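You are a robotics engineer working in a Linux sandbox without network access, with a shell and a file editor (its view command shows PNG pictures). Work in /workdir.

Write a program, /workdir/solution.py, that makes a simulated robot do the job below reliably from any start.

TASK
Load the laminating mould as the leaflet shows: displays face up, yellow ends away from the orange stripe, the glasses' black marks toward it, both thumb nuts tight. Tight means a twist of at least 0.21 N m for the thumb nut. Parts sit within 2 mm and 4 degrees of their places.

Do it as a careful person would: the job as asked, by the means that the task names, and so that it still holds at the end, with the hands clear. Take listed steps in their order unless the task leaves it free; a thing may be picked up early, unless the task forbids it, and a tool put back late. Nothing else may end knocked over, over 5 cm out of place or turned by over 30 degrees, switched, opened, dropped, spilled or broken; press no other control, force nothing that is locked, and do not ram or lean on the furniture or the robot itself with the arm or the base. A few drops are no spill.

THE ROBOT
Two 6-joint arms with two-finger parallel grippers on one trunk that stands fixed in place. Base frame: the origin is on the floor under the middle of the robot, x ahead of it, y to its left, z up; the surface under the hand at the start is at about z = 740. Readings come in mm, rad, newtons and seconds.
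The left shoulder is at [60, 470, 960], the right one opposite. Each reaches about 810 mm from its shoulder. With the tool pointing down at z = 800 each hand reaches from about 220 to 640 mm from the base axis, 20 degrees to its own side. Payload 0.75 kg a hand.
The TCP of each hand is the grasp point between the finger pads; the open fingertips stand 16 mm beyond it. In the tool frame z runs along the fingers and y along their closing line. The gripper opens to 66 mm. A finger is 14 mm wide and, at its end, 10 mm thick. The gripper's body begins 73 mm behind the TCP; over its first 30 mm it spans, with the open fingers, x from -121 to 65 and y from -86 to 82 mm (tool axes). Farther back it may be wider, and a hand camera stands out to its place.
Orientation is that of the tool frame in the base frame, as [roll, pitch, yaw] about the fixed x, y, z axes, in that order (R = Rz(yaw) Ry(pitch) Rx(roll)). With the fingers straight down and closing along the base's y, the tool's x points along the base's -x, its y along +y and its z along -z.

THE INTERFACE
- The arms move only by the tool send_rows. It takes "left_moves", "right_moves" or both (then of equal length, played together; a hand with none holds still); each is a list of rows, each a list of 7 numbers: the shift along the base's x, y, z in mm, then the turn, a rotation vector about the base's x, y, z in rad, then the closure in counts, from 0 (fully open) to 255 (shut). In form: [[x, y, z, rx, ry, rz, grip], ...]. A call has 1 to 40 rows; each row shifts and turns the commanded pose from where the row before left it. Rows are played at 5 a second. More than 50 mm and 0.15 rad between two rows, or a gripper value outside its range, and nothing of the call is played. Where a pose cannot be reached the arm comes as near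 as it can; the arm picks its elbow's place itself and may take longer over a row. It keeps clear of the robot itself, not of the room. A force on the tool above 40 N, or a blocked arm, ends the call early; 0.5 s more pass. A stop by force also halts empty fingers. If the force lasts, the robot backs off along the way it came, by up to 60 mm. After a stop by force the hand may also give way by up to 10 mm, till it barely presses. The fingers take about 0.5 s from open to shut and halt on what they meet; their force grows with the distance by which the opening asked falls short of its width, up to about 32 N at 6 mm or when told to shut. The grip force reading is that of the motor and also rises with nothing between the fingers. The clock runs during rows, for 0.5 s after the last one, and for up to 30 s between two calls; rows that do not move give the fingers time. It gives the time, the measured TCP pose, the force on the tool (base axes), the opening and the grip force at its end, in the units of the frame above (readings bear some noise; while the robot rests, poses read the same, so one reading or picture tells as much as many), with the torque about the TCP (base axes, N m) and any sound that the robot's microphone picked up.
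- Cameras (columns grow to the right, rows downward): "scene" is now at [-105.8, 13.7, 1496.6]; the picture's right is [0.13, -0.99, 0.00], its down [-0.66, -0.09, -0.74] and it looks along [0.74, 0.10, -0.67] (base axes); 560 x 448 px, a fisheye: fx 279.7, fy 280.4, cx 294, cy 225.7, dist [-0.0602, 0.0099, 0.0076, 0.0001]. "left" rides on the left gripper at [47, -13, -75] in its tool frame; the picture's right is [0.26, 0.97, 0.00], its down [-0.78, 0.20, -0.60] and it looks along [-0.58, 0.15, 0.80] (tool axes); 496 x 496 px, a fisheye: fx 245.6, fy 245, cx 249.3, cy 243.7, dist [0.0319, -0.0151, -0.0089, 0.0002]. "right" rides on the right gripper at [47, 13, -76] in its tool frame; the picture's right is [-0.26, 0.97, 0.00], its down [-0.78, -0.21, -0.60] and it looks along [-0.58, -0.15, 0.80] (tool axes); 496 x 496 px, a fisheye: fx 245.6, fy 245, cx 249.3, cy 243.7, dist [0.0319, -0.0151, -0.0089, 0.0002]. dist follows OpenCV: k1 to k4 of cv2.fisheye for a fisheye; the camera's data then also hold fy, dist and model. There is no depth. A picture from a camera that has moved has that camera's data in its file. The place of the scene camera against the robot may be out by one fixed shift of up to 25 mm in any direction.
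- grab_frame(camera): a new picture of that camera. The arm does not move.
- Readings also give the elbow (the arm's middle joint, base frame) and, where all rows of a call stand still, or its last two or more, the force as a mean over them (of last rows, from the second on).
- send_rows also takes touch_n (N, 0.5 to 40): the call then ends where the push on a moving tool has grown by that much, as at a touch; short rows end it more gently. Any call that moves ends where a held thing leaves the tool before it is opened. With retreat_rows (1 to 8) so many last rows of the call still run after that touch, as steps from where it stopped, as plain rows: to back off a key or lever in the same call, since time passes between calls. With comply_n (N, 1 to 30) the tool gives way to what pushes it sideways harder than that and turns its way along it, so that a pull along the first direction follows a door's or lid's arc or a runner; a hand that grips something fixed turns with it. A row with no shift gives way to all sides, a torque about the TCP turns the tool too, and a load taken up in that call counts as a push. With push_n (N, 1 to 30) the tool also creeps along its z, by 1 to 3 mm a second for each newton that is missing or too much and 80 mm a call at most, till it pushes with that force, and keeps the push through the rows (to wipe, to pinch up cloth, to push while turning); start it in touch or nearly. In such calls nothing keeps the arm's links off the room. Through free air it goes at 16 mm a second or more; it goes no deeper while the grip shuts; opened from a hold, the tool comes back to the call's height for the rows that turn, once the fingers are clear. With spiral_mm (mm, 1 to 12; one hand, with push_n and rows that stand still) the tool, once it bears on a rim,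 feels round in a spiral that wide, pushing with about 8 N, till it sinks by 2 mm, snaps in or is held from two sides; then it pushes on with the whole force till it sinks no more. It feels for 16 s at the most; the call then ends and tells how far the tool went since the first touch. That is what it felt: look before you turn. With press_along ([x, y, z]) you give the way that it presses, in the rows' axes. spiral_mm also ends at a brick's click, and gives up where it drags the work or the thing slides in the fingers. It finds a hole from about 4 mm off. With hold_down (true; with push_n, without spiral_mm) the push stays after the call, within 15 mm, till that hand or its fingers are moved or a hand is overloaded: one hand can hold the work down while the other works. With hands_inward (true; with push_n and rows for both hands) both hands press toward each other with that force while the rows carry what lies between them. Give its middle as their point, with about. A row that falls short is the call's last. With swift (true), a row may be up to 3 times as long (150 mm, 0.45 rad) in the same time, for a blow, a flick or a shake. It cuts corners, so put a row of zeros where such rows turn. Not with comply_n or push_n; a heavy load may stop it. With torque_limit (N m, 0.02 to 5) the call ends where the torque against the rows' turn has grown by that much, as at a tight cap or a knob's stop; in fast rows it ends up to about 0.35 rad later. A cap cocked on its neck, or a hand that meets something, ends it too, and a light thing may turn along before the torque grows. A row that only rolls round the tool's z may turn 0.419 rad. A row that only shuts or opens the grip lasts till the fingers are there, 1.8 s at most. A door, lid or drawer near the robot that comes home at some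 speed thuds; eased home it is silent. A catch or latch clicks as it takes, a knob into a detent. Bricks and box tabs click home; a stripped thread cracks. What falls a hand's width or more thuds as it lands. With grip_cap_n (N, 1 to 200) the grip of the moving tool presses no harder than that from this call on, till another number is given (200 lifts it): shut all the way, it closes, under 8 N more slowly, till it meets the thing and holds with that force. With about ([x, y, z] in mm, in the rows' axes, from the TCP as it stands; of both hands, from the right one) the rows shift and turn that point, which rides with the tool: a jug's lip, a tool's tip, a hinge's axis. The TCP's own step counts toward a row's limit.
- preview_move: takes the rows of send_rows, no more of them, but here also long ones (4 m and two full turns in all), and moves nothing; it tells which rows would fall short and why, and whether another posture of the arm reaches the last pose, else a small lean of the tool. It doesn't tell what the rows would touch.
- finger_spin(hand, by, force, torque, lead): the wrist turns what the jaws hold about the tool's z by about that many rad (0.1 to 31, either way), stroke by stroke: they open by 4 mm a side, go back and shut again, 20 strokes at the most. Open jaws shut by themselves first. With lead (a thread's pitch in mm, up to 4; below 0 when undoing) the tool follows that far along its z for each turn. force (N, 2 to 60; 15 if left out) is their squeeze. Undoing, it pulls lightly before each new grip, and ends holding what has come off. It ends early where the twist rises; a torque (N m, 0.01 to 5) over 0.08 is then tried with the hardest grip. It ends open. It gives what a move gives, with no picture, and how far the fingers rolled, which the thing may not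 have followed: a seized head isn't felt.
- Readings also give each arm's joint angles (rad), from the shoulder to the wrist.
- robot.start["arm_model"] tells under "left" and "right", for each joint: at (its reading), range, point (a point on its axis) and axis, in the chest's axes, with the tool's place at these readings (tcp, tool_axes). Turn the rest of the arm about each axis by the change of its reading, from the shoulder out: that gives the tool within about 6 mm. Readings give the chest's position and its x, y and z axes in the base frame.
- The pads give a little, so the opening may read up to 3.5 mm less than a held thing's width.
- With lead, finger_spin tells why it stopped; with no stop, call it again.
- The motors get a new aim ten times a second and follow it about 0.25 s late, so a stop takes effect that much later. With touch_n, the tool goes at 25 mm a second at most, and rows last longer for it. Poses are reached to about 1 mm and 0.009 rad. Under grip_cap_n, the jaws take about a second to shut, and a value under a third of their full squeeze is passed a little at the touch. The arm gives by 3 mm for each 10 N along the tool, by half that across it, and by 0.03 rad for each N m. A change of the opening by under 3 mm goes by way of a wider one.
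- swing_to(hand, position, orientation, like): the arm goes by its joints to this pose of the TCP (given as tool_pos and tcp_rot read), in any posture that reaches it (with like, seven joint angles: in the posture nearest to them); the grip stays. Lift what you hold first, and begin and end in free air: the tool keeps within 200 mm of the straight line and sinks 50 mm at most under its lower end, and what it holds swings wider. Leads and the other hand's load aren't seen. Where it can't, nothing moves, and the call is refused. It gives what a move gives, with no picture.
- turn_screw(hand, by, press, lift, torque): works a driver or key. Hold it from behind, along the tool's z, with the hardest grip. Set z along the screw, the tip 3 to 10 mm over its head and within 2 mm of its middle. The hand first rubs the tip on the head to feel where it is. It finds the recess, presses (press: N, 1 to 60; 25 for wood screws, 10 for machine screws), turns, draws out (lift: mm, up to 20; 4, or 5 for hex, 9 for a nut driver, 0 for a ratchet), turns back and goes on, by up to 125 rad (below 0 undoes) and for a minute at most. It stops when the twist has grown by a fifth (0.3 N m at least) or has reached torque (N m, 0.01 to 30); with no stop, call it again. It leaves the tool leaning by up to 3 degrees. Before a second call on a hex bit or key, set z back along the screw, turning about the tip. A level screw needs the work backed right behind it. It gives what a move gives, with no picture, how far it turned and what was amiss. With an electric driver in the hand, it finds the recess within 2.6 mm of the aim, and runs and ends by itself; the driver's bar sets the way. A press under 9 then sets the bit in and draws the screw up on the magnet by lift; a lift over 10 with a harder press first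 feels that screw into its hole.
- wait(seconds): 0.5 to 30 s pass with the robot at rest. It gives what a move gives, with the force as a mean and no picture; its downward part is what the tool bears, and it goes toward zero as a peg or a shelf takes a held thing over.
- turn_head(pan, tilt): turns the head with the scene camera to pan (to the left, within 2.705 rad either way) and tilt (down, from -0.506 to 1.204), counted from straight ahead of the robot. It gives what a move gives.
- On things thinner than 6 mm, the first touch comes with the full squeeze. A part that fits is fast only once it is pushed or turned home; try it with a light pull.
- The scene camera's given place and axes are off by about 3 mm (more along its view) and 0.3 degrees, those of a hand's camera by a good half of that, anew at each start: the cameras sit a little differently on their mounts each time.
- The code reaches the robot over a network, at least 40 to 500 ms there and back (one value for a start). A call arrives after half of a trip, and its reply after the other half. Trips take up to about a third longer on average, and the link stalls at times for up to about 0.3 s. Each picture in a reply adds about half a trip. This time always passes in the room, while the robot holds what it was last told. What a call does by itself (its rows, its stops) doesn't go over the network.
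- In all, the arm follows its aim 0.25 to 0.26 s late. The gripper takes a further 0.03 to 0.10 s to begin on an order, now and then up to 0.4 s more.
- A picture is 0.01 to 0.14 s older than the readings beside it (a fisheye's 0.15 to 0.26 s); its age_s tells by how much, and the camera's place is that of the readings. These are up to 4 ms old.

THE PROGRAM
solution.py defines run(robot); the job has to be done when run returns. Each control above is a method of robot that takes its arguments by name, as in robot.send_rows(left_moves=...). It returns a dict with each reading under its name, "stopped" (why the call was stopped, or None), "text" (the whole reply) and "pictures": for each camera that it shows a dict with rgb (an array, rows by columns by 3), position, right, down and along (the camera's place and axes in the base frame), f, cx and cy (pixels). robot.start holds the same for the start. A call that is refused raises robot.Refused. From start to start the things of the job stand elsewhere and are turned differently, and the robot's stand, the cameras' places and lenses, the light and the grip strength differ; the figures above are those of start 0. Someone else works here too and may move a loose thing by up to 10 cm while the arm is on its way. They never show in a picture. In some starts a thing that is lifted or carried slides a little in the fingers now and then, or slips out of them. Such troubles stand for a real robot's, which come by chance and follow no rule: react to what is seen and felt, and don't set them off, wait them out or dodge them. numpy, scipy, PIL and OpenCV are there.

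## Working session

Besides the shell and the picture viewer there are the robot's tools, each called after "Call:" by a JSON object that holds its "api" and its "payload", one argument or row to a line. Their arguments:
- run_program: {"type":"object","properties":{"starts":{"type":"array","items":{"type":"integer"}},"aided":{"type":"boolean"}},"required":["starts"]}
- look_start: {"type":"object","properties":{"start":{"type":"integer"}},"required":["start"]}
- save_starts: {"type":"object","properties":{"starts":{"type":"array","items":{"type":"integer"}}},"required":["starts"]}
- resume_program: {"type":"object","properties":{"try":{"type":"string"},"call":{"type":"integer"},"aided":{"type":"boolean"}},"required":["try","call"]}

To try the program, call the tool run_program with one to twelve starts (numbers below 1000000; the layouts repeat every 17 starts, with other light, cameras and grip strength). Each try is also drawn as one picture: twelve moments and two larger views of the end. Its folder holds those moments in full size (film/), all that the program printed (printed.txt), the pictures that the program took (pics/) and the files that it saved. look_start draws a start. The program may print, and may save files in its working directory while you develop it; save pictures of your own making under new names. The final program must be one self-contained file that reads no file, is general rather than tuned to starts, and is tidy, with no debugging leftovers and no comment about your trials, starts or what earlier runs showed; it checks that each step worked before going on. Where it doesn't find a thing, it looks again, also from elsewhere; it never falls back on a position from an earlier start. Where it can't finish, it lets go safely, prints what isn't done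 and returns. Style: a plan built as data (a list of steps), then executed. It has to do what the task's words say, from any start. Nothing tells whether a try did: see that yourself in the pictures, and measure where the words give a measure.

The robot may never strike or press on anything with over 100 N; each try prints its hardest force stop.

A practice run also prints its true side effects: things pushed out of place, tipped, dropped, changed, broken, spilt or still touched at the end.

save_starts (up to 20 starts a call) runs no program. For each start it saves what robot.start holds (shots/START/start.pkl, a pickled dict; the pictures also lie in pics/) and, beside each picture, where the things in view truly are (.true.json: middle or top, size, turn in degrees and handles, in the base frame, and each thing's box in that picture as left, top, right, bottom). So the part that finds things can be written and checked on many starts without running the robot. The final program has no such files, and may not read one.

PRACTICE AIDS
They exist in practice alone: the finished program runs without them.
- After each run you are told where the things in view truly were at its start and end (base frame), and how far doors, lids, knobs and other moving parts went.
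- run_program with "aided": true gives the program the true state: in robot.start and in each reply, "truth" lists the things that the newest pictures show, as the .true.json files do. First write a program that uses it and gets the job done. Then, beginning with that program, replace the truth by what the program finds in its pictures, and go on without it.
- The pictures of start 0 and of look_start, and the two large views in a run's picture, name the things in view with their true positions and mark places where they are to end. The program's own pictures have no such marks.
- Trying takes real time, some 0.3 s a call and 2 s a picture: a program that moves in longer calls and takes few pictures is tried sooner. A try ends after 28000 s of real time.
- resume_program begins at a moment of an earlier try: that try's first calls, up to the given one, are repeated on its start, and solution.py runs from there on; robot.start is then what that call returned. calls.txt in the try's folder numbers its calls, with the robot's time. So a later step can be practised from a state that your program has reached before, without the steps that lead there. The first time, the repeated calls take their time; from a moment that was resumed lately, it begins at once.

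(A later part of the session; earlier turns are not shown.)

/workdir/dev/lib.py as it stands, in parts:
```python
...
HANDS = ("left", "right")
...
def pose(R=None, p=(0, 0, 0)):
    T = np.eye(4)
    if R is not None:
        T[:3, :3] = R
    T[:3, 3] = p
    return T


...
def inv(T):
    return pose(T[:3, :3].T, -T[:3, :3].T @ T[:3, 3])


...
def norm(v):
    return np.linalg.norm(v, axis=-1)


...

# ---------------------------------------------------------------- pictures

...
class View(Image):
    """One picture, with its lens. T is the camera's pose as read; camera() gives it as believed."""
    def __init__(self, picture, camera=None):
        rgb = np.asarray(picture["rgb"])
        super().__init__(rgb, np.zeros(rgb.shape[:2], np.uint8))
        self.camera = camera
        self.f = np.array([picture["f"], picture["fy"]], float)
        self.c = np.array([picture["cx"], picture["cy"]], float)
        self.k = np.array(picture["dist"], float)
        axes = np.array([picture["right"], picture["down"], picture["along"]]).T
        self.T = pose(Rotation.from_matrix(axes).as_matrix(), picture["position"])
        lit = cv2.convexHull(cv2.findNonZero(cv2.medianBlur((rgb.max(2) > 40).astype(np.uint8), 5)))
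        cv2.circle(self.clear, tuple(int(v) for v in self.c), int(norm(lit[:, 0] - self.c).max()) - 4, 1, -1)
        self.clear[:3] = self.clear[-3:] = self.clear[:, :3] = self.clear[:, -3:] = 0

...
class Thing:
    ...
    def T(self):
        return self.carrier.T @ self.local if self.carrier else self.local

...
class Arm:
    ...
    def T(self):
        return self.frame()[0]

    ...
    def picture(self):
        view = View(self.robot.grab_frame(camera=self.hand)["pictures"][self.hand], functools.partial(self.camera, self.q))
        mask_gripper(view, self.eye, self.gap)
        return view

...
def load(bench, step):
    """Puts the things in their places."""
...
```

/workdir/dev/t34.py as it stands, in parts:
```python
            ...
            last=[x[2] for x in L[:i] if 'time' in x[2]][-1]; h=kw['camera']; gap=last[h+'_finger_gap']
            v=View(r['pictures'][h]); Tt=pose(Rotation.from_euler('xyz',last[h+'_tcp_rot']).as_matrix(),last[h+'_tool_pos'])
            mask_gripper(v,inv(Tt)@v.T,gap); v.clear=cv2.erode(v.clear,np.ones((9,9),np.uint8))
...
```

```bash
cd /workdir/dev && cat > t36.py <<'E'
import pickle,sys
from lib import *
np.set_printoptions(precision=1,suppress=True,linewidth=200)
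for s in sys.argv[1:]:
    L=pickle.load(open(f'../runs/{s.replace("_","_start")}/log.pkl','rb')); S=L[0][2]
    def tool(r,h): return pose(Rotation.from_euler('xyz',r[h+'_tcp_rot']).as_matrix(),r[h+'_tool_pos'])
    eye={h:inv(tool(S,h))@View(S['pictures'][h]).T for h in HANDS}; last=S; D=[]
    for i,(n,kw,r) in enumerate(L):
        if n=='grab_frame' and kw['camera']!='scene':
            h=kw['camera']; p=r['pictures'][h]; T=pose(np.array([p['right'],p['down'],p['along']]).T,p['position'])
            d=(tool(last,h)@eye[h])[:3,3]-T[:3,3]; D.append(norm(d))
            if norm(d)>1.3: print(s,i,d,L[i-1][0],L[i-1][2].get('stopped'))
        elif 'left_tool_pos' in r: last=r
    print(s,len(D),np.percentile(D,[50,90,99]))
E
python t36.py 020_17 020_21 020_23; python - <<'E'
import pickle,numpy as np
L=pickle.load(open('../runs/020_start17/log.pkl','rb'))
for i in range(456,468):
    n,kw,r=L[i]
    if n=='send_rows':
        h=[k for k in kw if 'moves' in k][0]; m=np.array(kw[h]); h=h[:-6]
        print(i,h,len(m),m[:,:3].sum(0).round(1),m[-1,6],r['time'],r[h+'_tool_pos'],r[h+'_finger_gap'],r[h+'_ft_force'],r['stopped'])
    else: print(i,n,r['pictures'][kw['camera']]['position'],r['pictures'][kw['camera']].get('age_s'))
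E
python v2.py 020_17:421,424,461,464
```

```text
020_17 7 [-1.1 -2.3  0.5] send_rows None
020_17 9 [ 5.4 -0.  -0.6] send_rows None
020_17 11 [ 0.2 -5.1  0.8] send_rows None
020_17 13 [ 3.8 -1.7  0. ] send_rows None
020_17 15 [ 1.  -3.7  1.1] send_rows None
020_17 18 [ 0.2 -1.2  0.7] send_rows None
020_17 20 [0.2 0.6 2.1] send_rows None
020_17 22 [-2.2  0.9  0.6] send_rows None
020_17 24 [-0.3 -2.1 -0.8] send_rows None
020_17 26 [-1.6  0.5  0.2] send_rows None
020_17 28 [-1.5 -2.   0.3] send_rows None
020_17 30 [-1.4  0.3  0.3] send_rows None
020_17 32 [-3.2  0.9  0.6] send_rows None
020_17 34 [-1.9  0.8 -1.1] send_rows None
020_17 36 [-1.8  1.1 -1.8] send_rows None
020_17 40 [-1.   1.3  1. ] send_rows None
020_17 47 [-1.8 -3.1 -0.3] send_rows None
020_17 49 [-2.3 -0.4 -1.1] send_rows None
020_17 51 [ 0.8 -6.1 -0.4] send_rows None
020_17 53 [ 3.7 -5.4  0. ] send_rows None
020_17 55 [ 4.4 -3.7  0.1] send_rows None
020_17 57 [ 5.1 -3.8 -0.1] send_rows None
020_17 59 [-1.2 -2.5 -0.3] send_rows None
020_17 61 [ 1.1  2.3 -0.3] send_rows None
020_17 63 [3.  3.3 1.6] send_rows None
020_17 66 [-2.3  0.9  0. ] send_rows None
020_17 68 [-0.6 -1.4  0.6] send_rows None
020_17 74 [-1.5  0.4  1.6] send_rows None
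020_17 76 [ 1.3 -1.1  1.2] send_rows None
020_17 84 [ 0.6 -1.   2.8] send_rows None
020_17 90 [-1.1 -0.1 -1.1] send_rows None
020_17 96 [1.2 0.4 2.2] send_rows None
020_17 98 [-1.3 -0.4  0.1] send_rows None
020_17 103 [-0.1  0.5  2.3] send_rows None
020_17 105 [-1.6  1.6 -0.1] send_rows None
020_17 113 [-2.2 -0.2  0.9] send_rows None
020_17 117 [-0.2  1.8 -0. ] send_rows None
020_17 123 [-0.7  0.3 -1.2] send_rows None
020_17 125 [-0.7 -2.3  0. ] send_rows None
020_17 132 [-0.9 -0.6  0.9] send_rows None
020_17 141 [-0.6 -1.1  2.7] send_rows None
020_17 143 [ 0.9 -0.9  0.6] send_rows None
020_17 152 [-1.6  0.1 -1.5] send_rows None
020_17 156 [-1.3 -2.7  1.6] send_rows None
020_17 159 [ 5.6 -1.5 -1.5] send_rows None
020_17 161 [-2.7  0.3 -0.6] send_rows None
020_17 166 [-1.6 -1.6 -1.4] send_rows None
020_17 168 [ 4.2  1.2 -0.8] send_rows None
020_17 171 [ 4.  -0.6 -0.4] send_rows None
020_17 174 [ 4.7  0.9 -0.2] send_rows None
020_17 176 [-2.2 -0.9 -1.1] send_rows None
020_17 178 [-3.4 -0.6 -0.9] send_rows None
020_17 182 [-0.8 -1.2 -1.2] send_rows None
020_17 184 [ 1.7  0.4 -0.9] send_rows None
020_17 186 [-0.4  1.8 -1.3] send_rows None
020_17 189 [-0.8  0.9 -2.1] send_rows None
020_17 195 [-1.6  1.7  1.1] send_rows None
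020_17 199 [-1.9  1.7  1. ] send_rows None
020_17 201 [-2.1 -0.7  0.9] send_rows None
020_17 205 [-2.6  0.4  1.2] send_rows None
020_17 208 [-1.2  1.4  0.4] send_rows None
020_17 211 [-0.9 -2.8 -0.5] send_rows None
020_17 213 [ 4.9 -0.4  0.8] send_rows None
020_17 217 [4.2 0.2 1.3] send_rows None
020_17 219 [5.  2.4 0.2] send_rows None
020_17 223 [ 3.5  1.4 -0.7] send_rows None
020_17 226 [6.4 1.4 1. ] send_rows None
020_17 229 [-2.1  1.2  1.6] send_rows None
020_17 242 [ 0.9 -0.7  1.8] send_rows None
020_17 251 [-0.2 -1.2  0.4] send_rows None
020_17 253 [1.3 0.5 0.5] send_rows None
020_17 256 [-0.2 -2.2  1.1] send_rows None
020_17 258 [ 0.5 -1.3  1.1] send_rows None
020_17 260 [-0.1  1.   2.1] send_rows None
020_17 265 [-0.6  0.3  2.4] send_rows None
020_17 267 [-0.5  1.4  0.6] send_rows None
020_17 269 [ 0.9  0.4 -1.1] send_rows None
020_17 276 [ 1.1 -0.9  1.6] send_rows None
020_17 278 [-1.9 -1.5  1.3] send_rows None
020_17 280 [0.5 1.2 1.6] send_rows None
020_17 288 [ 0.4 -1.9  2.5] send_rows None
020_17 290 [ 1.6 -1.3  0.6] send_rows None
020_17 296 [ 2.1 -0.1  1.1] send_rows None
020_17 301 [-0.1  1.6  0.3] send_rows None
020_17 304 [0.5 1.2 1.8] send_rows None
020_17 306 [1.3 1.2 0.1] send_rows None
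020_17 308 [-2.5 -0.4 -1.3] send_rows None
020_17 312 [-2.4 -0.   0.1] send_rows None
020_17 314 [-0.8  1.1  1.6] send_rows None
020_17 326 [-1.2 -0.7  1. ] send_rows None
020_17 329 [-1.6 -0.7  1.2] send_rows None
020_17 332 [-0.7  0.2  2. ] send_rows None
020_17 335 [-1.5  0.1 -0.5] send_rows None
020_17 338 [-1.9  0.1  1.7] send_rows None
020_17 341 [-1.1 -0.6  1.1] send_rows None
020_17 344 [-3.   0.8  1.8] send_rows None
020_17 347 [-0.4 -0.2  2.1] send_rows None
020_17 351 [ 0.1 -1.1  1.2] send_rows None
020_17 355 [ 0.9 -2.1 -0.9] send_rows None
020_17 358 [-1.5  0.2  0.1] send_rows None
020_17 361 [-1.9  0.4  0.9] send_rows None
020_17 364 [-2.3 -0.3  2. ] send_rows None
020_17 367 [-1.  -1.  -0.6] send_rows None
020_17 369 [-0.8  0.4  1.3] send_rows None
020_17 371 [1.4 0.2 2.3] send_rows None
020_17 375 [-1.3 -0.6  0.4] send_rows None
020_17 378 [ 0.1 -0.3  1.6] send_rows None
020_17 384 [-1.5  0.2  1.9] send_rows None
020_17 387 [-2.3 -0.6 -1.3] send_rows None
020_17 389 [-1.8 -0.8 -0.5] send_rows None
020_17 394 [-2.7 -1.   0.2] send_rows None
020_17 396 [4.3 1.5 0.3] send_rows None
020_17 400 [ 4.   0.9 -0.1] send_rows None
020_17 404 [ 4.   0.8 -0.3] send_rows None
020_17 409 [-1.4  0.6  1. ] send_rows None
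020_17 415 [-1.2  0.9  0.9] send_rows None
020_17 417 [ 1.6 -0.2 -0.3] send_rows None
020_17 426 [-0.6  0.9  4. ] send_rows None
020_17 428 [-2.8  0.2  1.7] send_rows None
020_17 435 [1.6 1.  0.9] send_rows None
020_17 437 [-2.2  1.2  1.5] send_rows None
020_17 443 [-1.3  0.4  2. ] send_rows None
020_17 445 [ 0.8 -0.3  1.2] send_rows None
020_17 447 [-1.   1.7  0.4] send_rows None
020_17 453 [-1.3  0.1 -0.3] send_rows None
020_17 455 [-0.1  1.3  0.9] send_rows None
020_17 461 [-1.3 -0.2  1. ] send_rows None
020_17 464 [-2.  -0.6 -5.7] send_rows None
020_17 467 [-0.8 -3.1 -0.3] send_rows None
020_17 469 [2.5 0.4 0.7] send_rows None
020_17 473 [-1.5 -3.7 -1.1] send_rows None
020_17 480 [-1.9 -3.8 -0.6] send_rows None
020_17 483 [ 4.8 -0.6 -1.1] send_rows None
020_17 489 [ 3.8 -1.2  2.1] send_rows None
020_17 495 [ 5.4 -0.9 -0.3] send_rows None
020_17 498 [ 5.4 -2.1 -0.7] send_rows None
020_17 504 [ 5.  -0.6  0.5] send_rows None
020_17 511 [ 6.9 -0.8  0.2] send_rows None
020_17 514 [ 4.8  2.5 -1. ] send_rows None
020_17 516 [3.1 2.6 0.7] send_rows None
020_17 519 [ 2.6  1.1 -1. ] send_rows None
020_17 523 [-1.6  0.7 -1.1] send_rows None
020_17 529 [-2.3  1.3 -0.9] send_rows None
020_17 531 [-2.1 -0.6 -0.6] send_rows None
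020_17 537 [-1.7 -0.9 -2.2] send_rows None
020_17 551 [-1.5 -0.7  0.8] send_rows None
020_17 557 [-4.1 -1.4 -0.7] send_rows None
020_17 563 [-1.3 -0.4 -0.8] send_rows None
020_17 569 [-2.2 -1.8  0.1] send_rows None
020_17 572 [-0.7 -3.1 -1. ] send_rows None
020_17 578 [ 0.6 -3.3 -3. ] send_rows None
020_17 581 [-0.6 -2.7 -1. ] send_rows None
020_17 583 [0.9 2.6 0.3] send_rows None
020_17 585 [ 2.7  3.4 -1.5] send_rows None
020_17 592 [0.5 1.7 0.4] send_rows None
020_17 594 [ 3.4 -1.2 -1.3] send_rows None
020_17 600 [ 5.  -1.3  1.9] send_rows None
020_17 603 [ 5.6 -1.2 -0.6] send_rows None
020_17 605 [-1.2 -1.2  0.2] send_rows None
020_17 607 [-2.5 -1.   0.5] send_rows None
020_17 615 [ 4.9 -1.1 -0.6] send_rows None
020_17 621 [ 4.8 -1.6 -0.3] send_rows None
020_17 624 [ 5.1 -0.8 -1.9] send_rows None
020_17 628 [-0.9 -2.6 -0.3] send_rows None
020_17 635 [-1.3 -0.7 -3.5] send_rows None
020_17 637 [ 4.5 -1.8 -0.3] send_rows None
020_17 642 [ 5.  -0.7 -0.1] send_rows None
020_17 648 [ 0.2 -2.7 -0.8] send_rows None
020_17 650 [ 0.3 -2.7 -1.3] send_rows None
020_17 653 [-1.4 -0.1 -0.2] send_rows None
020_17 655 [-0.4 -0.4 -1.4] send_rows None
020_17 657 [-2.6  0.   0.6] send_rows None
020_17 659 [-1.2 -1.6  1.4] send_rows None
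020_17 661 [-2.8 -1.1 -0.3] send_rows None
020_17 663 [-0.5 -0.8  1.5] send_rows None
020_17 667 [ 1.4 -0.1  0.3] send_rows None
020_17 669 [-1.   0.3  0.8] send_rows None
020_17 671 [-0.9 -1.6 -0.9] send_rows None
020_17 673 [-1.3  1.2  1.9] send_rows None
020_17 676 [-2.4 -1.5 -2. ] send_rows None
020_17 678 [ 2.2 -3.  -1.1] send_rows None
020_17 680 [ 2.2 -5.2 -1.5] send_rows None
020_17 682 [ 5.5 -2.4 -0.2] send_rows None
020_17 684 [ 1.7 -3.6 -1.7] send_rows None
020_17 686 [ 2.2 -3.9  1.6] send_rows None
020_17 688 [ 2.6 -3.2 -0.9] send_rows None
020_17 690 [0.5 3.8 2. ] send_rows None
020_17 692 [3.4 0.  3.2] send_rows None
020_17 694 [-2.3 -1.2  1.6] send_rows None
020_17 696 [ 1.4 -4.1  0.5] send_rows None
020_17 701 [-1.4  2.7  1.3] send_rows None
020_17 705 [-0.9  0.5 -0.9] send_rows None
020_17 711 [-1.6 -0.8  0.3] send_rows None
020_17 715 [-1.4 -0.3 -0.4] send_rows None
020_17 717 [-1.4 -0.4  0.9] send_rows None
020_17 722 [-1.8 -1.  -0.5] send_rows None
020_17 724 [ 1.8 -4.7  0.1] send_rows None
020_17 726 [ 4.8 -3.6  1.3] send_rows None
020_17 728 [ 3.7 -4.2  2.6] send_rows None
020_17 730 [ 4.7 -4.9  0.5] send_rows None
020_17 732 [ 3.5 -3.4  2.7] send_rows None
020_17 735 [5.9 1.5 0.8] send_rows None
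020_17 737 [ 5.7 -1.4 -0.6] send_rows None
020_17 739 [ 4.1 -0.7  0.7] send_rows None
020_17 741 [ 0.1  2.2 -2.5] send_rows None
020_17 743 [ 3.2 -3.7 -0.5] send_rows None
020_17 756 [-1.5  1.5  0.6] send_rows None
020_17 758 [-2.1 -0.5  0.3] send_rows None
020_17 763 [-1.1  1.1  3.4] send_rows None
020_17 765 [-0.1 -1.1 -0.9] send_rows None
020_17 767 [-1.  -0.8  0.6] send_rows None
020_17 770 [ 1.3 -4.4  0. ] send_rows None
020_17 772 [ 1.3 -3.8  1.4] send_rows None
020_17 774 [ 1.2 -4.5  1.8] send_rows None
020_17 776 [-1.4 -1.   1.4] send_rows None
020_17 778 [ 1.7 -3.5  1. ] send_rows None
020_17 780 [ 4.7 -0.7  0.1] send_rows None
020_17 783 [3.6 0.6 1.3] send_rows None
020_17 785 [ 5.8 -0.2  1. ] send_rows None
020_17 787 [3.6 0.4 1.8] send_rows None
020_17 789 [ 4.5  1.5 -0.4] send_rows None
020_17 791 [ 1.9 -5.1 -0.1] send_rows None
020_17 794 [-2.4 -1.7 -0.6] send_rows None
020_17 796 [-0.5  1.1  1.1] send_rows None
020_17 798 [ 0.5 -1.2  0.5] send_rows None
020_17 800 [ 1.5 -0.9  2.2] send_rows None
020_17 806 [0.4 0.9 2. ] send_rows None
020_17 810 [-0.8  0.9  1.6] send_rows None
020_17 814 [-0.5 -1.2  0.6] send_rows None
020_17 817 [-1.1 -1.4 -0.5] send_rows None
020_17 819 [-0.2 -1.2 -1.4] send_rows None
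020_17 821 [ 2.2 -4.4  1.9] send_rows None
020_17 823 [ 5.2 -3.4 -0.6] send_rows None
020_17 825 [ 4.8 -2.   1.4] send_rows None
020_17 827 [ 5.1 -1.8  0.4] send_rows None
020_17 830 [ 4.9 -0.5  0.2] send_rows None
020_17 832 [ 4.7 -0.2  0.9] send_rows None
020_17 834 [5.9 1.5 0.4] send_rows None
020_17 289 [2.4 5.4 6.5]
020_21 7 [-2.5 -1.8  1.6] send_rows None
020_21 9 [-2.1  1.1  1. ] send_rows None
020_21 11 [ 6.  -2.8 -0.4] send_rows None
020_21 13 [ 3.8 -4.   1.7] send_rows None
020_21 15 [ 4.4 -1.7  2.7] send_rows None
020_21 18 [-0.  -0.3  1.4] send_rows None
020_21 21 [0.9 0.5 1.6] send_rows None
020_21 23 [-2.2 -0.8  0.7] send_rows None
020_21 25 [ 0.9 -0.9  1.3] send_rows None
020_21 27 [-0.7 -0.4  1.2] send_rows None
020_21 29 [ 0.1 -1.1  1. ] send_rows None
020_21 31 [-1.2  1.   0.5] send_rows None
020_21 33 [-1.3 -0.5  2. ] send_rows None
020_21 37 [-1.4 -0.6  1. ] send_rows None
020_21 41 [-1.  -1.9  0.6] send_rows None
020_21 43 [-0.7 -0.3  2.2] send_rows None
020_21 45 [-0.9 -0.8  1.1] send_rows None
020_21 48 [-3.2 -0.6  2.6] send_rows None
020_21 50 [-2.2  2.1 -0.4] send_rows None
020_21 52 [ 3.8 -4.6  2.5] send_rows None
020_21 54 [ 3.5 -3.3  2.5] send_rows None
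020_21 56 [ 2.4 -2.5  2.3] send_rows None
020_21 58 [ 5.1 -2.7  2.4] send_rows None
020_21 60 [ 1.5  3.9 -0.4] send_rows None
020_21 62 [ 6.1 -1.3  2.6] send_rows None
020_21 64 [3.8 1.3 3.4] send_rows None
020_21 74 [-1.8  1.4  0.9] send_rows None
020_21 76 [-0.9  0.2  1.5] send_rows None
020_21 80 [-1.5 -0.4  0.5] send_rows None
020_21 84 [ 0.5 -2.1  2.1] send_rows None
020_21 86 [-2.   0.1 -1.2] send_rows None
020_21 96 [ 0.8 -2.4  0.9] send_rows None
020_21 100 [-0.2 -1.2 -0.5] send_rows None
020_21 104 [0.1 0.9 1.5] send_rows None
020_21 108 [-2.2  0.   1.6] send_rows None
020_21 110 [0.6 1.7 1.1] send_rows None
020_21 112 [-0.6  1.5  0.5] send_rows None
020_21 114 [-0.9 -1.7  0.5] send_rows None
020_21 116 [-0.2 -0.8  1.6] send_rows None
020_21 120 [ 0.5 -0.6  1.5] send_rows None
020_21 128 [-0.1  0.5  3.1] send_rows None
020_21 130 [-0.5 -1.6  0.6] send_rows None
020_21 134 [-1.3  0.2  0.4] send_rows None
020_21 137 [ 0.1 -1.2  1. ] send_rows None
020_21 141 [-0.9 -1.5 -0.9] send_rows None
020_21 143 [0.4 1.7 1.1] send_rows None
020_21 145 [-1.  -1.1  1.6] send_rows None
020_21 162 [-0.1  0.1  1.6] send_rows None
020_21 165 [2.6 3.3 1.7] send_rows None
020_21 168 [ 2.8 -5.2  1.2] send_rows None
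020_21 172 [ 2.  -3.7  1.8] send_rows None
020_21 175 [ 5.8 -0.7  1.7] send_rows None
020_21 179 [5.8 1.1 1.5] send_rows None
020_21 182 [ 6.  -0.1  0.9] send_rows None
020_21 185 [ 4.6 -4.3  3. ] send_rows None
020_21 187 [ 4.5 -2.   1.1] send_rows None
020_21 193 [ 2.7 -4.7  3. ] send_rows None
020_21 195 [ 3.6 -2.   3.2] send_rows None
020_21 201 [ 4.  -2.7  2.2] send_rows None
020_21 203 [ 0.  -2.9  2.8] send_rows None
020_21 205 [-0.6 -2.1  2.3] send_rows None
020_21 208 [ 1.3 -2.9  2.1] send_rows None
020_21 210 [ 2.7 -3.9  2.9] send_rows None
020_21 212 [-0.6  1.7  1.9] send_rows None
020_21 214 [-1.2  1.2  1.9] send_rows None
020_21 218 [-0.5  2.2  2.6] send_rows None
020_21 220 [2.8 2.6 1.6] send_rows None
020_21 222 [0.9 5.1 1.5] send_rows None
020_21 225 [4.5 2.9 0.5] send_rows None
020_21 227 [ 2.  -3.6  1.5] send_rows None
020_21 229 [ 2.1 -4.4  4.9] send_rows None
020_21 233 [ 3.3 -2.5  2.6] send_rows None
020_21 236 [4.2 0.2 4.2] send_rows None
020_21 239 [ 4.1 -1.8  2.8] send_rows None
020_21 242 [ 5.5 -0.4  2.9] send_rows None
020_21 244 [-1.4 -3.2  0.1] send_rows None
020_21 246 [ 1.1 -3.3  2.9] send_rows None
020_21 251 [ 3.5 -4.4  2. ] send_rows None
020_21 253 [-2.2  0.2  2.1] send_rows None
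020_21 256 [-1.3 -0.3  3.1] send_rows None
020_21 259 [-0.8 -0.7  2.6] send_rows None
020_21 262 [-1.7 -0.4  1.3] send_rows None
020_21 264 [-0.   2.7 -0.6] send_rows None
020_21 266 [-2.   2.7 -2.4] send_rows None
020_21 270 [-1.8  3.1 -0.4] send_rows None
020_21 272 [-1.1 -1.  -3.2] send_rows None
020_21 274 [-0.4 -0.6 -4.2] send_rows None
020_21 277 [-0.1 -1.  -2.2] send_rows None
020_21 279 [-0.4  2.4 -1.5] send_rows None
020_21 281 [-1.8  4.  -1.4] send_rows None
020_21 286 [-0.7  1.8 -1.8] send_rows None
020_21 288 [ 4.2 -2.7  3.2] send_rows None
020_21 290 [-1.7  2.9 -1.1] send_rows None
020_21 292 [-1.5  2.3 -1.9] send_rows None
020_21 297 [ 1.1  1.8 -2. ] send_rows None
020_21 300 [-0.4 -0.1  1.2] send_rows None
020_21 302 [-0.6 -0.2  1.5] send_rows None
020_21 306 [-1.7 -0.8  0.4] send_rows None
020_21 308 [-0.1  0.4  1.5] send_rows None
020_21 310 [ 0.  -1.1  1.4] send_rows None
020_21 313 [ 0.4 -1.7 -0.3] send_rows None
020_21 316 [2.3 3.2 1.6] send_rows None
020_21 318 [4.1 3.9 3.8] send_rows None
020_21 324 [2.9 4.5 1.9] send_rows None
020_21 326 [-1.9  0.9  2.7] send_rows None
020_21 329 [-1.6  0.5  1.1] send_rows None
020_21 332 [-2.7  0.7  1.2] send_rows None
020_21 334 [4.3 2.9 2.7] send_rows None
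020_21 337 [5.  3.5 1.3] send_rows None
020_21 342 [6.2 2.2 2. ] send_rows None
020_21 344 [ 3.5 -1.8  1.1] send_rows None
020_21 347 [ 7.4 -0.7  1.9] send_rows None
020_21 350 [ 7.  -0.3  2.7] send_rows None
020_21 352 [ 6.4 -0.1  1.7] send_rows None
020_21 354 [-1.6 -0.5  1.4] send_rows None
< truncated lines 355-367 >
...end_rows None
020_21 405 [6.1 0.1 2.6] send_rows None
020_21 410 [ 5.9 -0.1  1.9] send_rows None
020_21 415 [ 7.  -1.3  2.6] send_rows None
020_21 419 [5.6 0.9 1.4] send_rows None
020_21 422 [-0.5  0.1  1.6] send_rows None
020_21 424 [-1.7 -0.5 -0.8] send_rows None
020_21 430 [-1.1 -1.2  2.2] send_rows None
020_21 432 [0.7 1.2 0.8] send_rows None
020_21 439 [-0.9 -1.1  1.4] send_rows None
020_21 442 [-0.6 -1.   1.9] send_rows None
020_21 454 [ 0.6 -0.2  2.1] send_rows None
020_21 461 [-1.6  0.6  0.7] send_rows None
020_21 468 [-1.4 -0.6  0.9] send_rows None
020_21 475 [-1.  -1.   1.4] send_rows None
020_21 490 [-2.4 -0.2  0.3] send_rows None
020_21 496 [-1.1  1.2 -0.3] send_rows None
020_21 503 [-1.5 -0.2  0.1] send_rows None
020_21 509 [ 1.4 -1.6  0. ] send_rows None
020_21 529 [-2.6 -1.6  0.9] send_rows None
020_21 532 [ 1.4 -2.8  1.5] send_rows None
020_21 537 [-2.4  0.3  2. ] send_rows None
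020_21 543 [-0.6  0.8  1.8] send_rows None
020_21 546 [-1.4  0.5  2.6] send_rows None
020_21 550 [-1.8 -0.7  0.9] send_rows None
020_21 557 [-1.4  0.4  1.2] send_rows None
020_21 565 [0.6 2.1 0.6] send_rows None
020_21 572 [-1.5 -0.1  2. ] send_rows None
020_21 582 [0.6 0.2 1.2] send_rows None
020_21 586 [-0.8  0.7  3.2] send_rows None
020_21 594 [1.3 1.  1.3] send_rows None
020_21 603 [-0.6 -3.   1.2] send_rows None
020_21 605 [ 0.4 -2.   1. ] send_rows None
020_21 610 [-2.1 -2.5  1.8] send_rows None
020_21 612 [-2.4  0.6  0.4] send_rows None
020_21 616 [-3.2 -0.9  1.4] send_rows None
020_21 619 [-3.7 -0.2  1.4] send_rows None
020_21 621 [ 3.8 -4.5  1.3] send_rows None
020_21 630 [ 4.7 -4.8 -0.3] send_rows None
020_21 638 [ 3.3 -4.2  2.4] send_rows None
020_21 646 [ 4.7 -4.8  0.8] send_rows None
020_21 654 [ 4.3 -4.6  2.4] send_rows None
020_21 662 [ 3.  -4.7  0.6] send_rows None
020_21 670 [ 3.1 -2.6  2.3] send_rows None
020_21 679 [ 2.5 -5.3  2.6] send_rows None
020_21 689 [2.5 3.2 0.6] send_rows None
020_21 692 [-1.1 -0.4  1.6] send_rows None
020_21 700 [-1.2  0.   1.5] send_rows None
020_21 716 [ 0.4 -0.2  2.9] send_rows None
020_21 740 [-1.1  0.   0.9] send_rows None
020_21 211 [2.7 6.3 7.5]
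020_23 7 [-0.1 -1.1 -1.4] send_rows None
020_23 9 [2.  1.5 1.5] send_rows None
020_23 11 [ 2.3 -3.1 -0.7] send_rows None
020_23 13 [ 0.2 -3.1  0.2] send_rows None
020_23 15 [-1.2 -1.2  0.1] send_rows None
020_23 18 [-0.2 -2.3 -0. ] send_rows None
020_23 21 [-1.  -2.5  0.6] send_rows None
020_23 23 [-0.2  2.4  1.3] send_rows None
020_23 25 [-2.3  0.3 -0.6] send_rows None
020_23 27 [ 0.8 -1.5  0.8] send_rows None
020_23 29 [-1.5  0.3 -1.1] send_rows None
020_23 31 [-1.1 -1.2  0.2] send_rows None
020_23 33 [0.8 0.9 0.5] send_rows None
020_23 35 [1.3 2.1 0.2] send_rows None
020_23 37 [1.1 1.4 0.2] send_rows None
020_23 39 [-0.4 -0.4 -2.5] send_rows None
020_23 41 [ 0.9 -1.4  0.7] send_rows None
020_23 43 [ 2.1 -0.9  1.3] send_rows None
020_23 45 [ 0.9 -1.   0.4] send_rows None
020_23 48 [ 0.3  1.7 -0.8] send_rows None
020_23 50 [-0.7  1.3 -2.3] send_rows None
020_23 52 [-3.2 -2.  -0.6] send_rows None
020_23 54 [ 0.7 -2.4  1.5] send_rows None
020_23 56 [-0.1 -4.7  0.9] send_rows None
020_23 58 [-1.8 -2.4 -2.9] send_rows None
020_23 60 [ 3.5 -3.  -0.2] send_rows None
020_23 62 [ 1.5 -3.6 -0.5] send_rows None
020_23 64 [ 2.  -3.4 -2.3] send_rows None
020_23 67 [ 1.2  0.1 -1.5] send_rows None
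020_23 76 [-0.7 -1.1  2. ] send_rows None
020_23 78 [-1.7  0.9  0.8] send_rows None
020_23 81 [-0.9  1.9  0. ] send_rows None
020_23 85 [-1.   0.9  0.6] send_rows None
020_23 87 [-2.4 -0.9  0.3] send_rows None
020_23 89 [ 0.5 -2.4  0.5] send_rows None
020_23 96 [ 0.4 -1.7  2.4] send_rows None
020_23 100 [ 1.9 -2.6  0.7] send_rows None
020_23 106 [1.4 1.5 1.7] send_rows None
020_23 108 [-2.8  0.2  0.4] send_rows None
020_23 112 [-1.3 -1.9  0.4] send_rows None
020_23 118 [ 2.2 -0.2 -0.1] send_rows None
020_23 120 [ 1.3 -0.8  1.1] send_rows None
020_23 128 [-1.8  1.3  1.3] send_rows None
020_23 131 [-1.4  0.5  0.3] send_rows None
020_23 134 [-3.   1.3 -0.2] send_rows None
020_23 138 [-2.2  3.9 -0.3] send_rows None
020_23 140 [-1.8 -1.9 -1.5] send_rows None
020_23 142 [-2.3 -0.5 -1.1] send_rows None
020_23 147 [-0.2  2.5  0.3] send_rows None
020_23 150 [0.5 0.3 1.5] send_rows None
020_23 154 [-1.7 -1.2  0.9] send_rows None
020_23 158 [ 0.5 -1.9  0.3] send_rows None
020_23 161 [ 4.3 -1.1 -1.1] send_rows None
020_23 163 [ 1.9  1.8 -1. ] send_rows None
020_23 168 [ 2.8 -1.7  0. ] send_rows None
020_23 170 [3.  0.1 0.5] send_rows None
020_23 174 [3.4 0.4 0.1] send_rows None
020_23 178 [ 2.2 -0.2  0.2] send_rows None
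020_23 180 [-2.5 -0.7 -0.1] send_rows None
020_23 182 [-1.5 -0.1 -0.8] send_rows None
020_23 193 [-0.4 -1.7 -0.4] send_rows None
020_23 195 [-0.6 -3.1  1.1] send_rows None
020_23 197 [-0.1 -2.7  1.3] send_rows None
020_23 199 [ 0.3 -4.1 -1.6] send_rows None
020_23 201 [2.4 2.2 2.9] send_rows None
020_23 203 [ 2.6  2.1 -1. ] send_rows None
020_23 207 [ 1.5  0.2 -0.2] send_rows None
020_23 209 [ 0.3 -3.4 -0.6] send_rows None
020_23 213 [ 2.3 -3.9  0.2] send_rows None
020_23 216 [ 1.9 -4.2  1.1] send_rows None
020_23 218 [ 2.3  0.9 -0.7] send_rows None
020_23 221 [ 0.9  1.3 -0.5] send_rows None
020_23 225 [ 1.6  1.4 -0.1] send_rows None
020_23 235 [-2.   0.8 -0.5] send_rows None
020_23 238 [-1.1  0.6 -0.5] send_rows None
020_23 240 [1.5 1.3 0.3] send_rows None
020_23 242 [-0.1  1.1 -1.1] send_rows None
020_23 246 [ 0.7  1.9 -0. ] send_rows None
020_23 248 [ 1.   2.6 -0. ] send_rows None
020_23 252 [-0.2  1.2 -1.4] send_rows None
020_23 255 [-1.4  0.5 -2. ] send_rows None
020_23 259 [0.2 1.5 0.1] send_rows None
020_23 267 [-0.9  1.3 -0.8] send_rows None
020_23 271 [-1.3  0.9 -0.5] send_rows None
020_23 276 [-2.3  1.  -1.5] send_rows None
020_23 281 [-0.5  1.3 -0.5] send_rows None
020_23 295 [-0.8  2.   0.4] send_rows None
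020_23 298 [-1.4 -0.6  0.4] send_rows None
020_23 301 [-0.8 -1.1 -0.7] send_rows None
020_23 304 [ 1.9  0.8 -0.3] send_rows None
020_23 307 [-1.4  1.7  0.1] send_rows None
020_23 309 [ 0.9 -0.3 -2.7] send_rows None
020_23 311 [ 0.6  3.4 -0.7] send_rows None
020_23 320 [ 0.1  2.7 -2.4] send_rows None
020_23 322 [-0.3  1.8 -0.4] send_rows None
020_23 324 [ 2.2 -0.  -0.4] send_rows None
020_23 328 [ 2.8  1.6 -1.5] send_rows None
020_23 330 [-1.3  1.5 -2.2] send_rows None
020_23 338 [-1.1  1.3 -3. ] send_rows None
020_23 341 [ 2.8 -0.1 -2.5] send_rows None
020_23 343 [ 3.1 -1.4 -2. ] send_rows None
020_23 345 [ 3.4 -0.2 -1.6] send_rows None
020_23 349 [-1.7 -2.4  0.4] send_rows None
020_23 351 [ 1.3 -4.3  0.5] send_rows None
020_23 353 [ 0.7 -6.4  1.6] send_rows None
020_23 355 [-3.6 -2.6 -0.4] send_rows None
020_23 357 [-2.6 -1.3  0.4] send_rows None
020_23 361 [-3.5 -2.6 -0.1] send_rows None
020_23 364 [ 0.2 -3.3  1.1] send_rows None
020_23 366 [ 2.5 -1.8  0.3] send_rows None
020_23 369 [ 3.5 -2.5  1.5] send_rows None
020_23 371 [-1.3  0.5 -1.4] send_rows None
020_23 374 [ 2.9 -4.1 -1.3] send_rows None
020_23 378 [ 2.6 -3.8 -0.3] send_rows None
020_23 380 [ 2.  -4.9 -0.1] send_rows None
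020_23 383 [ 1.9 -2.2  0.1] send_rows None
020_23 386 [ 1.8 -3.  -0.5] send_rows None
020_23 389 [-0.4 -2.3 -2.5] send_rows None
020_23 390 [-0.4 -2.4 -2.6] grab_frame None
020_23 392 [1.5 1.3 0.6] send_rows None
020_23 394 [-0.2  2.6  1.2] send_rows None
020_23 400 [0.9 0.2 1.8] send_rows None
020_23 402 [1.  2.9 1.8] send_rows None
020_23 404 [-1.   3.3  1.1] send_rows None
020_23 410 [0.6 2.5 1.8] send_rows None
020_23 412 [0.1 1.3 2.1] send_rows None
020_23 414 [-0.2  1.2  2.5] send_rows None
020_23 420 [-0.9  2.   0.5] send_rows None
020_23 422 [0.8 3.5 1.8] send_rows None
020_23 427 [0.7 1.2 0.1] send_rows None
020_23 429 [-1.7  1.3 -1. ] send_rows None
020_23 431 [-1.2 -1.1  0.1] send_rows None
020_23 434 [0.2 1.4 0.3] send_rows None
020_23 436 [ 0.5  1.2 -0.8] send_rows None
020_23 438 [-2.2  1.5 -1.1] send_rows None
020_23 440 [-1.2 -1.1 -1.1] send_rows None
020_23 442 [-0.4 -4.8 -0.3] send_rows None
020_23 444 [ 0.3 -2.8  2.2] send_rows None
020_23 446 [-2.4 -2.6  0.5] send_rows None
020_23 448 [ 2.1 -3.7 -1.5] send_rows None
020_23 450 [ 3.8 -1.2 -0.8] send_rows None
020_23 452 [ 0.2 -4.1 -1.1] send_rows None
020_23 455 [-2.   2.4  1.4] send_rows None
020_23 457 [-1.2 -1.6  0. ] send_rows None
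020_23 459 [1.7 1.2 1.2] send_rows None
020_23 463 [-0.7 -1.2 -0.5] send_rows None
020_23 465 [-0.5 -1.3  0.2] send_rows None
020_23 467 [ 1.8 -0.1  1.6] send_rows None
020_23 471 [ 0.8 -3.4 -1.3] send_rows None
020_23 473 [-1.8  1.3  1.8] send_rows None
020_23 475 [ 0.4  1.1 -0.9] send_rows None
020_23 478 [-1.7 -0.7 -2.1] send_rows None
020_23 480 [ 3.6  1.5 -0.8] send_rows None
020_23 482 [2.8 0.7 2. ] send_rows None
020_23 484 [ 3.2  0.7 -1.9] send_rows None
020_23 486 [ 3.2 -2.8  2.4] send_rows None
020_23 488 [ 0.7 -4.4  1.6] send_rows None
020_23 490 [-0.  -4.3  0.5] send_rows None
020_23 492 [ 3.1 -1.6  0.2] send_rows None
020_23 494 [-1.1  1.6 -0.6] send_rows None
020_23 496 [-1.7 -3.1  1.1] send_rows None
020_23 498 [-1.5 -3.3  0.7] send_rows None
020_23 501 [ 1.7  0.8 -1.1] send_rows None
020_23 503 [ 1.4  1.6 -0.8] send_rows None
020_23 505 [ 0.5 -1.8 -1.6] send_rows None
020_23 507 [ 0.9 -1.8 -2.1] send_rows None
020_23 509 [ 1.4 -1.   1. ] send_rows None
020_23 511 [-1.3 -2.1  0.4] send_rows None
020_23 513 [-1.1  0.1 -1.7] send_rows None
020_23 515 [-1.2 -1.8  0.7] send_rows None
020_23 517 [-1.2  0.   1.2] send_rows None
020_23 519 [-2.8 -0.2  0.1] send_rows None
020_23 521 [-1.9  1.5  0.9] send_rows None
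020_23 524 [ 2.9 -0.8  0.1] send_rows None
020_23 526 [1.2 0.4 1.8] send_rows None
020_23 528 [ 2.7 -2.1 -0.7] send_rows None
020_23 530 [ 2.  -3.2 -1.2] send_rows None
020_23 532 [ 3.  -3.4 -0.2] send_rows None
020_23 534 [ 3.1 -2.5  1.6] send_rows None
020_23 536 [-1.2 -2.3  0.1] send_rows None
020_23 538 [-0.5 -4.1  2.9] send_rows None
020_23 540 [-1.3 -3.7 -0.1] send_rows None
020_23 542 [ 1.2 -4.4 -0.4] send_rows None
020_23 545 [0.4 2.5 0.6] send_rows None
020_23 547 [-0.2  2.6 -0.7] send_rows None
020_23 549 [-0.6 -0.5  1.1] send_rows None
020_23 551 [-1.3  0.3 -0.6] send_rows None
020_23 553 [-3.5  0.3  0.6] send_rows None
020_23 555 [ 0.5 -0.7 -1. ] send_rows None
020_23 560 [ 0.4 -1.4 -0.3] send_rows None
020_23 562 [-2.3 -1.7  0.1] send_rows None
020_23 564 [0.2 1.1 0.8] send_rows None
020_23 566 [-1.6  2.3  0. ] send_rows None
020_23 569 [-2.1 -2.4 -0.8] send_rows None
020_23 571 [ 1.1 -4.1  1. ] send_rows None
020_23 574 [ 0.3 -2.6 -0.3] send_rows None
020_23 575 [ 0.3 -2.7 -0.3] grab_frame None
020_23 577 [ 1.3 -1.2  0.6] send_rows None
020_23 578 [ 1.4 -1.2  0.6] grab_frame None
020_23 580 [ 1.5  1.7 -0.5] send_rows None
020_23 582 [0.2 1.3 0.7] send_rows None
020_23 584 [-1.3 -0.6 -0.6] send_rows None
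020_23 586 [ 2.4 -1.6  1.9] send_rows None
020_23 589 [ 2.4 -2.7  0.7] send_rows None
020_23 591 [ 2.4 -3.9 -1.2] send_rows None
020_23 593 [ 2.4 -3.1 -1.6] send_rows None
020_23 595 [-0.   1.9 -0.2] send_rows None
020_23 599 [-0.6 -1.8  0.6] send_rows None
020_23 601 [-1.4 -2.7 -0.7] send_rows None
020_23 603 [ 0.6 -3.5  1.3] send_rows None
020_23 605 [ 2.1 -4.3 -0.1] send_rows None
020_23 607 [ 0.2 -3.4  0.3] send_rows None
020_23 610 [0.8 1.8 0.3] send_rows None
020_23 614 [-0.2  0.8  1.1] send_rows None
020_23 616 [ 0.1 -2.4  1. ] send_rows None
020_23 618 [ 1.5 -0.8  0.3] send_rows None
020_23 620 [-2.7  2.   0.1] send_rows None
020_23 622 [-1.8 -0.3  1.5] send_rows None
020_23 624 [-1.  -1.   0.4] send_rows None
020_23 626 [-1.6 -0.1  0. ] send_rows None
020_23 628 [ 1.4 -1.8  0.7] send_rows None
020_23 630 [-0.5 -0.9  1.7] send_rows None
020_23 635 [ 3.9 -0.1 -0.3] send_rows None
020_23 639 [ 2.6 -5.   0.2] send_rows None
020_23 641 [ 1.7 -4.3  1.3] send_rows None
020_23 643 [-2.2 -2.4  1.4] send_rows None
020_23 645 [-0.2 -4.3  0.1] send_rows None
020_23 647 [-0.3 -4.4  1.3] send_rows None
020_23 649 [-1.2 -3.2  0.8] send_rows None
020_23 651 [-1.  -3.4  0.3] send_rows None
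020_23 653 [-1.4 -3.9  0.9] send_rows None
020_23 658 [-0.1  1.6  0. ] send_rows None
020_23 660 [ 0.2 -1.5  0.3] send_rows None
020_23 666 [-1.7  1.1 -1.2] send_rows None
020_23 668 [-2.3 -0.7  1.6] send_rows None
020_23 670 [-1.5 -1.7  1.2] send_rows None
020_23 674 [-2.3  0.7  0.5] send_rows None
020_23 676 [ 0.8 -1.6  1.5] send_rows None
020_23 679 [1.2 0.6 0.5] send_rows None
020_23 681 [ 4.3 -1.  -1.5] send_rows None
020_23 683 [ 3.5 -2.9  0.7] send_rows None
020_23 685 [ 1.5 -2.2  1.5] send_rows None
020_23 687 [ 2.  -4.  -0.8] send_rows None
020_23 689 [ 2.5 -0.   0. ] send_rows None
020_23 691 [-1.3  3.1  1.5] send_rows None
020_23 693 [-2.2 -1.4 -1.7] send_rows None
020_23 695 [-1.5 -2.4 -0.9] send_rows None
020_23 697 [-2.  -3.7  0.1] send_rows None
020_23 699 [-1.2 -4.4 -0.4] send_rows None
020_23 704 [ 0.8 -1.7 -0.8] send_rows None
020_23 708 [ 0.3 -1.4  0.1] send_rows None
020_23 710 [-0.9  1.2  0.6] send_rows None
020_23 712 [-0.8  0.8  1.8] send_rows None
020_23 714 [-2.7  1.6  0.1] send_rows None
020_23 716 [-1.5 -2.3  0.8] send_rows None
020_23 718 [-0.6 -0.7 -1. ] send_rows None
020_23 720 [-1.8  0.5 -0.1] send_rows None
020_23 722 [ 1.4  0.2 -1.4] send_rows None
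020_23 725 [-1.3 -1.3 -1.4] send_rows None
020_23 727 [-1.1 -2.6 -0.6] send_rows None
020_23 729 [-0.8 -5.   0.9] send_rows None
020_23 731 [-2.3 -2.1 -0.1] send_rows None
020_23 733 [-1.5 -1.   2.4] send_rows None
020_23 735 [-1.  -2.6 -0.9] send_rows None
020_23 737 [ 2.3  1.1 -0.3] send_rows None
020_23 739 [ 1.8 -3.8 -0.3] send_rows None
020_23 741 [ 0.2 -3.4  0.1] send_rows None
020_23 743 [ 2.3 -3.9 -0.1] send_rows None
020_23 746 [ 2.1 -0.   0.8] send_rows None
020_23 748 [ 1.5  1.4 -0.3] send_rows None
020_23 750 [ 1.8  0.4 -0.2] send_rows None
020_23 752 [ 0.4 -0.2 -1.8] send_rows None
020_23 754 [ 0.8 -1.3 -0.3] send_rows None
020_23 756 [ 2.7 -0.3  3.2] send_rows None
020_23 758 [1.4 1.7 0.6] send_rows None
020_23 760 [-2.2  0.7  0.1] send_rows None
020_23 762 [-1.1 -1.2 -0.4] send_rows None
020_23 307 [2.6 4.5 5.2]
456 right 4 [-0.3  0.9  2.6] 255.0 1055.7 [354.1, 64.3, 828.6] 28.7 [2.7, 4.7, -1.2] None
457 right 4 [ 0.4 -0.9 -1.4] 255.0 1057.3 [355.0, 62.6, 824.1] 28.7 [2.1, 2.9, -1.3] None
458 right 4 [ -0.7  -2.2 -18.7] 255.0 1058.8 [355.6, 62.7, 820.0] 28.7 [-1.9, -4.4, 0.3] None
459 right 3 [0. 0. 0.] 255.0 1066.1 [358.2, 65.1, 812.5] 27.2 [3.8, 5.8, 3.7] stopped in row 3 (right hand): it sank and bears again, or is held from two sides; the commanded pose is now the measured one
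460 right 8 [0. 0. 0.] 255.0 1068.5 [358.2, 65.0, 812.5] 27.2 [4.1, 6.7, 2.6] None
461 grab_frame [404.7  55.1 888.2] 0.245
462 right 4 [0. 0. 0.] 0.0 1070.8 [358.0, 64.9, 814.2] 66.0 [-2.9, -7.1, 0.4] None
463 right 9 [ 2.5  1.9 71.6] 0.0 1073.3 [359.5, 65.2, 870.2] 66.0 [0.8, 0.5, -1.5] None
464 grab_frame [405.9  55.1 953.1] 0.23
465 right 34 [ -89.4 -670.2  133.8] 0.0 1082.7 [271.4, -600.7, 1030.2] 66.0 [0.1, 1.1, 1.2] None
466 left 21 [  87.2 -555.3 -152.9] 0.0 1087.7 [357.0, 48.8, 855.6] 65.6 [1.2, -1.4, -0.4] None
467 grab_frame [318.7  29.6 935.3] 0.187
```

View /workdir/pics/a.png

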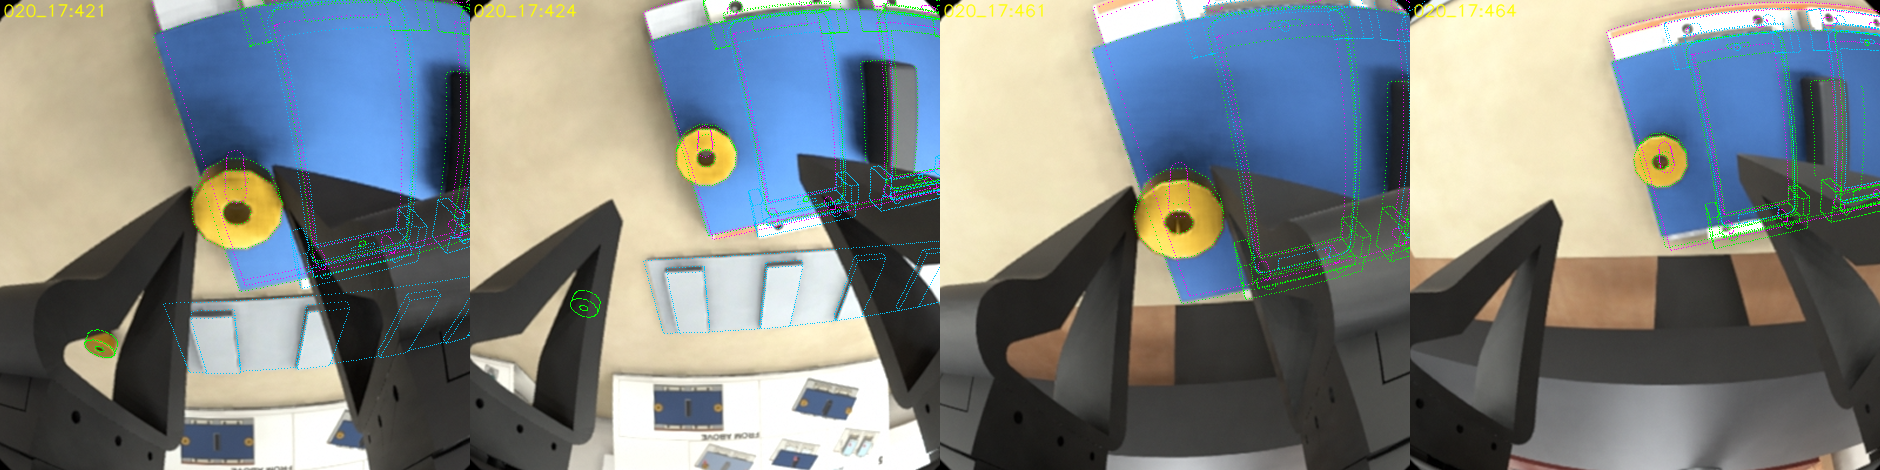

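```bash
cd /workdir/dev && cat > t36.py <<'E'
import pickle,sys
from lib import *
np.set_printoptions(precision=1,suppress=True,linewidth=200)
for s in sys.argv[1:]:
    L=pickle.load(open(f'../runs/{s.replace("_","_start")}/log.pkl','rb')); S=L[0][2]
    def tool(r,h): return pose(Rotation.from_euler('xyz',r[h+'_tcp_rot']).as_matrix(),r[h+'_tool_pos'])
    last=S; D={h:[] for h in HANDS}
    for i,(n,kw,r) in enumerate(L):
        if n=='grab_frame' and kw['camera']!='scene':
            h=kw['camera']; p=r['pictures'][h]; T=tool(last,h); D[h].append((i,np.c_[T[:3,:3],np.eye(3)],np.array(p['position'])-T[:3,3]))
        elif 'left_tool_pos' in r: last=r
    for h,d in D.items():
        A=np.vstack([x[1] for x in d]); b=np.concatenate([x[2] for x in d]); c=np.linalg.lstsq(A,b,rcond=None)[0]
        e=(b-A@c).reshape(-1,3); n=norm(e)
        print(s,h,c,len(d),np.percentile(n,[50,90]).round(2),[(d[k][0],round(float(n[k]),1)) for k in np.argsort(-n)[:5]])
E
python t36.py 020_17 020_21 020_23 020_24
```

```text
020_17 left [ 47.2 -12.4 -76.   -1.6   0.8  -0.3] 126 [1.3 2.2] [(489, 2.9), (635, 2.9), (692, 2.6), (690, 2.6), (578, 2.5)]
020_17 right [ 47.2  12.5 -75.7   0.6   0.   -0.6] 163 [1.5 2.3] [(464, 6.4), (426, 3.6), (763, 3.3), (36, 2.9), (288, 2.8)]
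020_21 left [ 47.3 -12.7 -75.5  -2.    0.3  -0.1] 108 [1.4 2.2] [(244, 3.0), (318, 2.9), (344, 2.7), (222, 2.6), (274, 2.5)]
020_21 right [ 47.2  12.5 -75.4   0.4   0.2  -0.5] 103 [1.3 2.3] [(532, 3.2), (529, 2.7), (86, 2.6), (586, 2.5), (96, 2.5)]
020_23 left [ 47.  -12.5 -75.2  -0.8   1.4   0.4] 164 [1.3 2.3] [(438, 3.7), (201, 3.3), (538, 2.9), (353, 2.8), (691, 2.7)]
020_23 right [ 47.3  12.6 -75.5   0.4  -0.2  -0.5] 143 [1.3 2.3] [(147, 3.5), (756, 3.2), (471, 2.8), (390, 2.7), (76, 2.7)]
020_24 left [ 47.1 -12.6 -74.9  -1.8  -0.1   0.5] 90 [1.2 2.1] [(57, 2.6), (186, 2.6), (182, 2.6), (61, 2.5), (562, 2.5)]
020_24 right [ 47.1  12.5 -75.2   0.4   0.2  -0.1] 79 [1.3 2.2] [(105, 2.8), (241, 2.7), (336, 2.7), (82, 2.5), (543, 2.5)]
```

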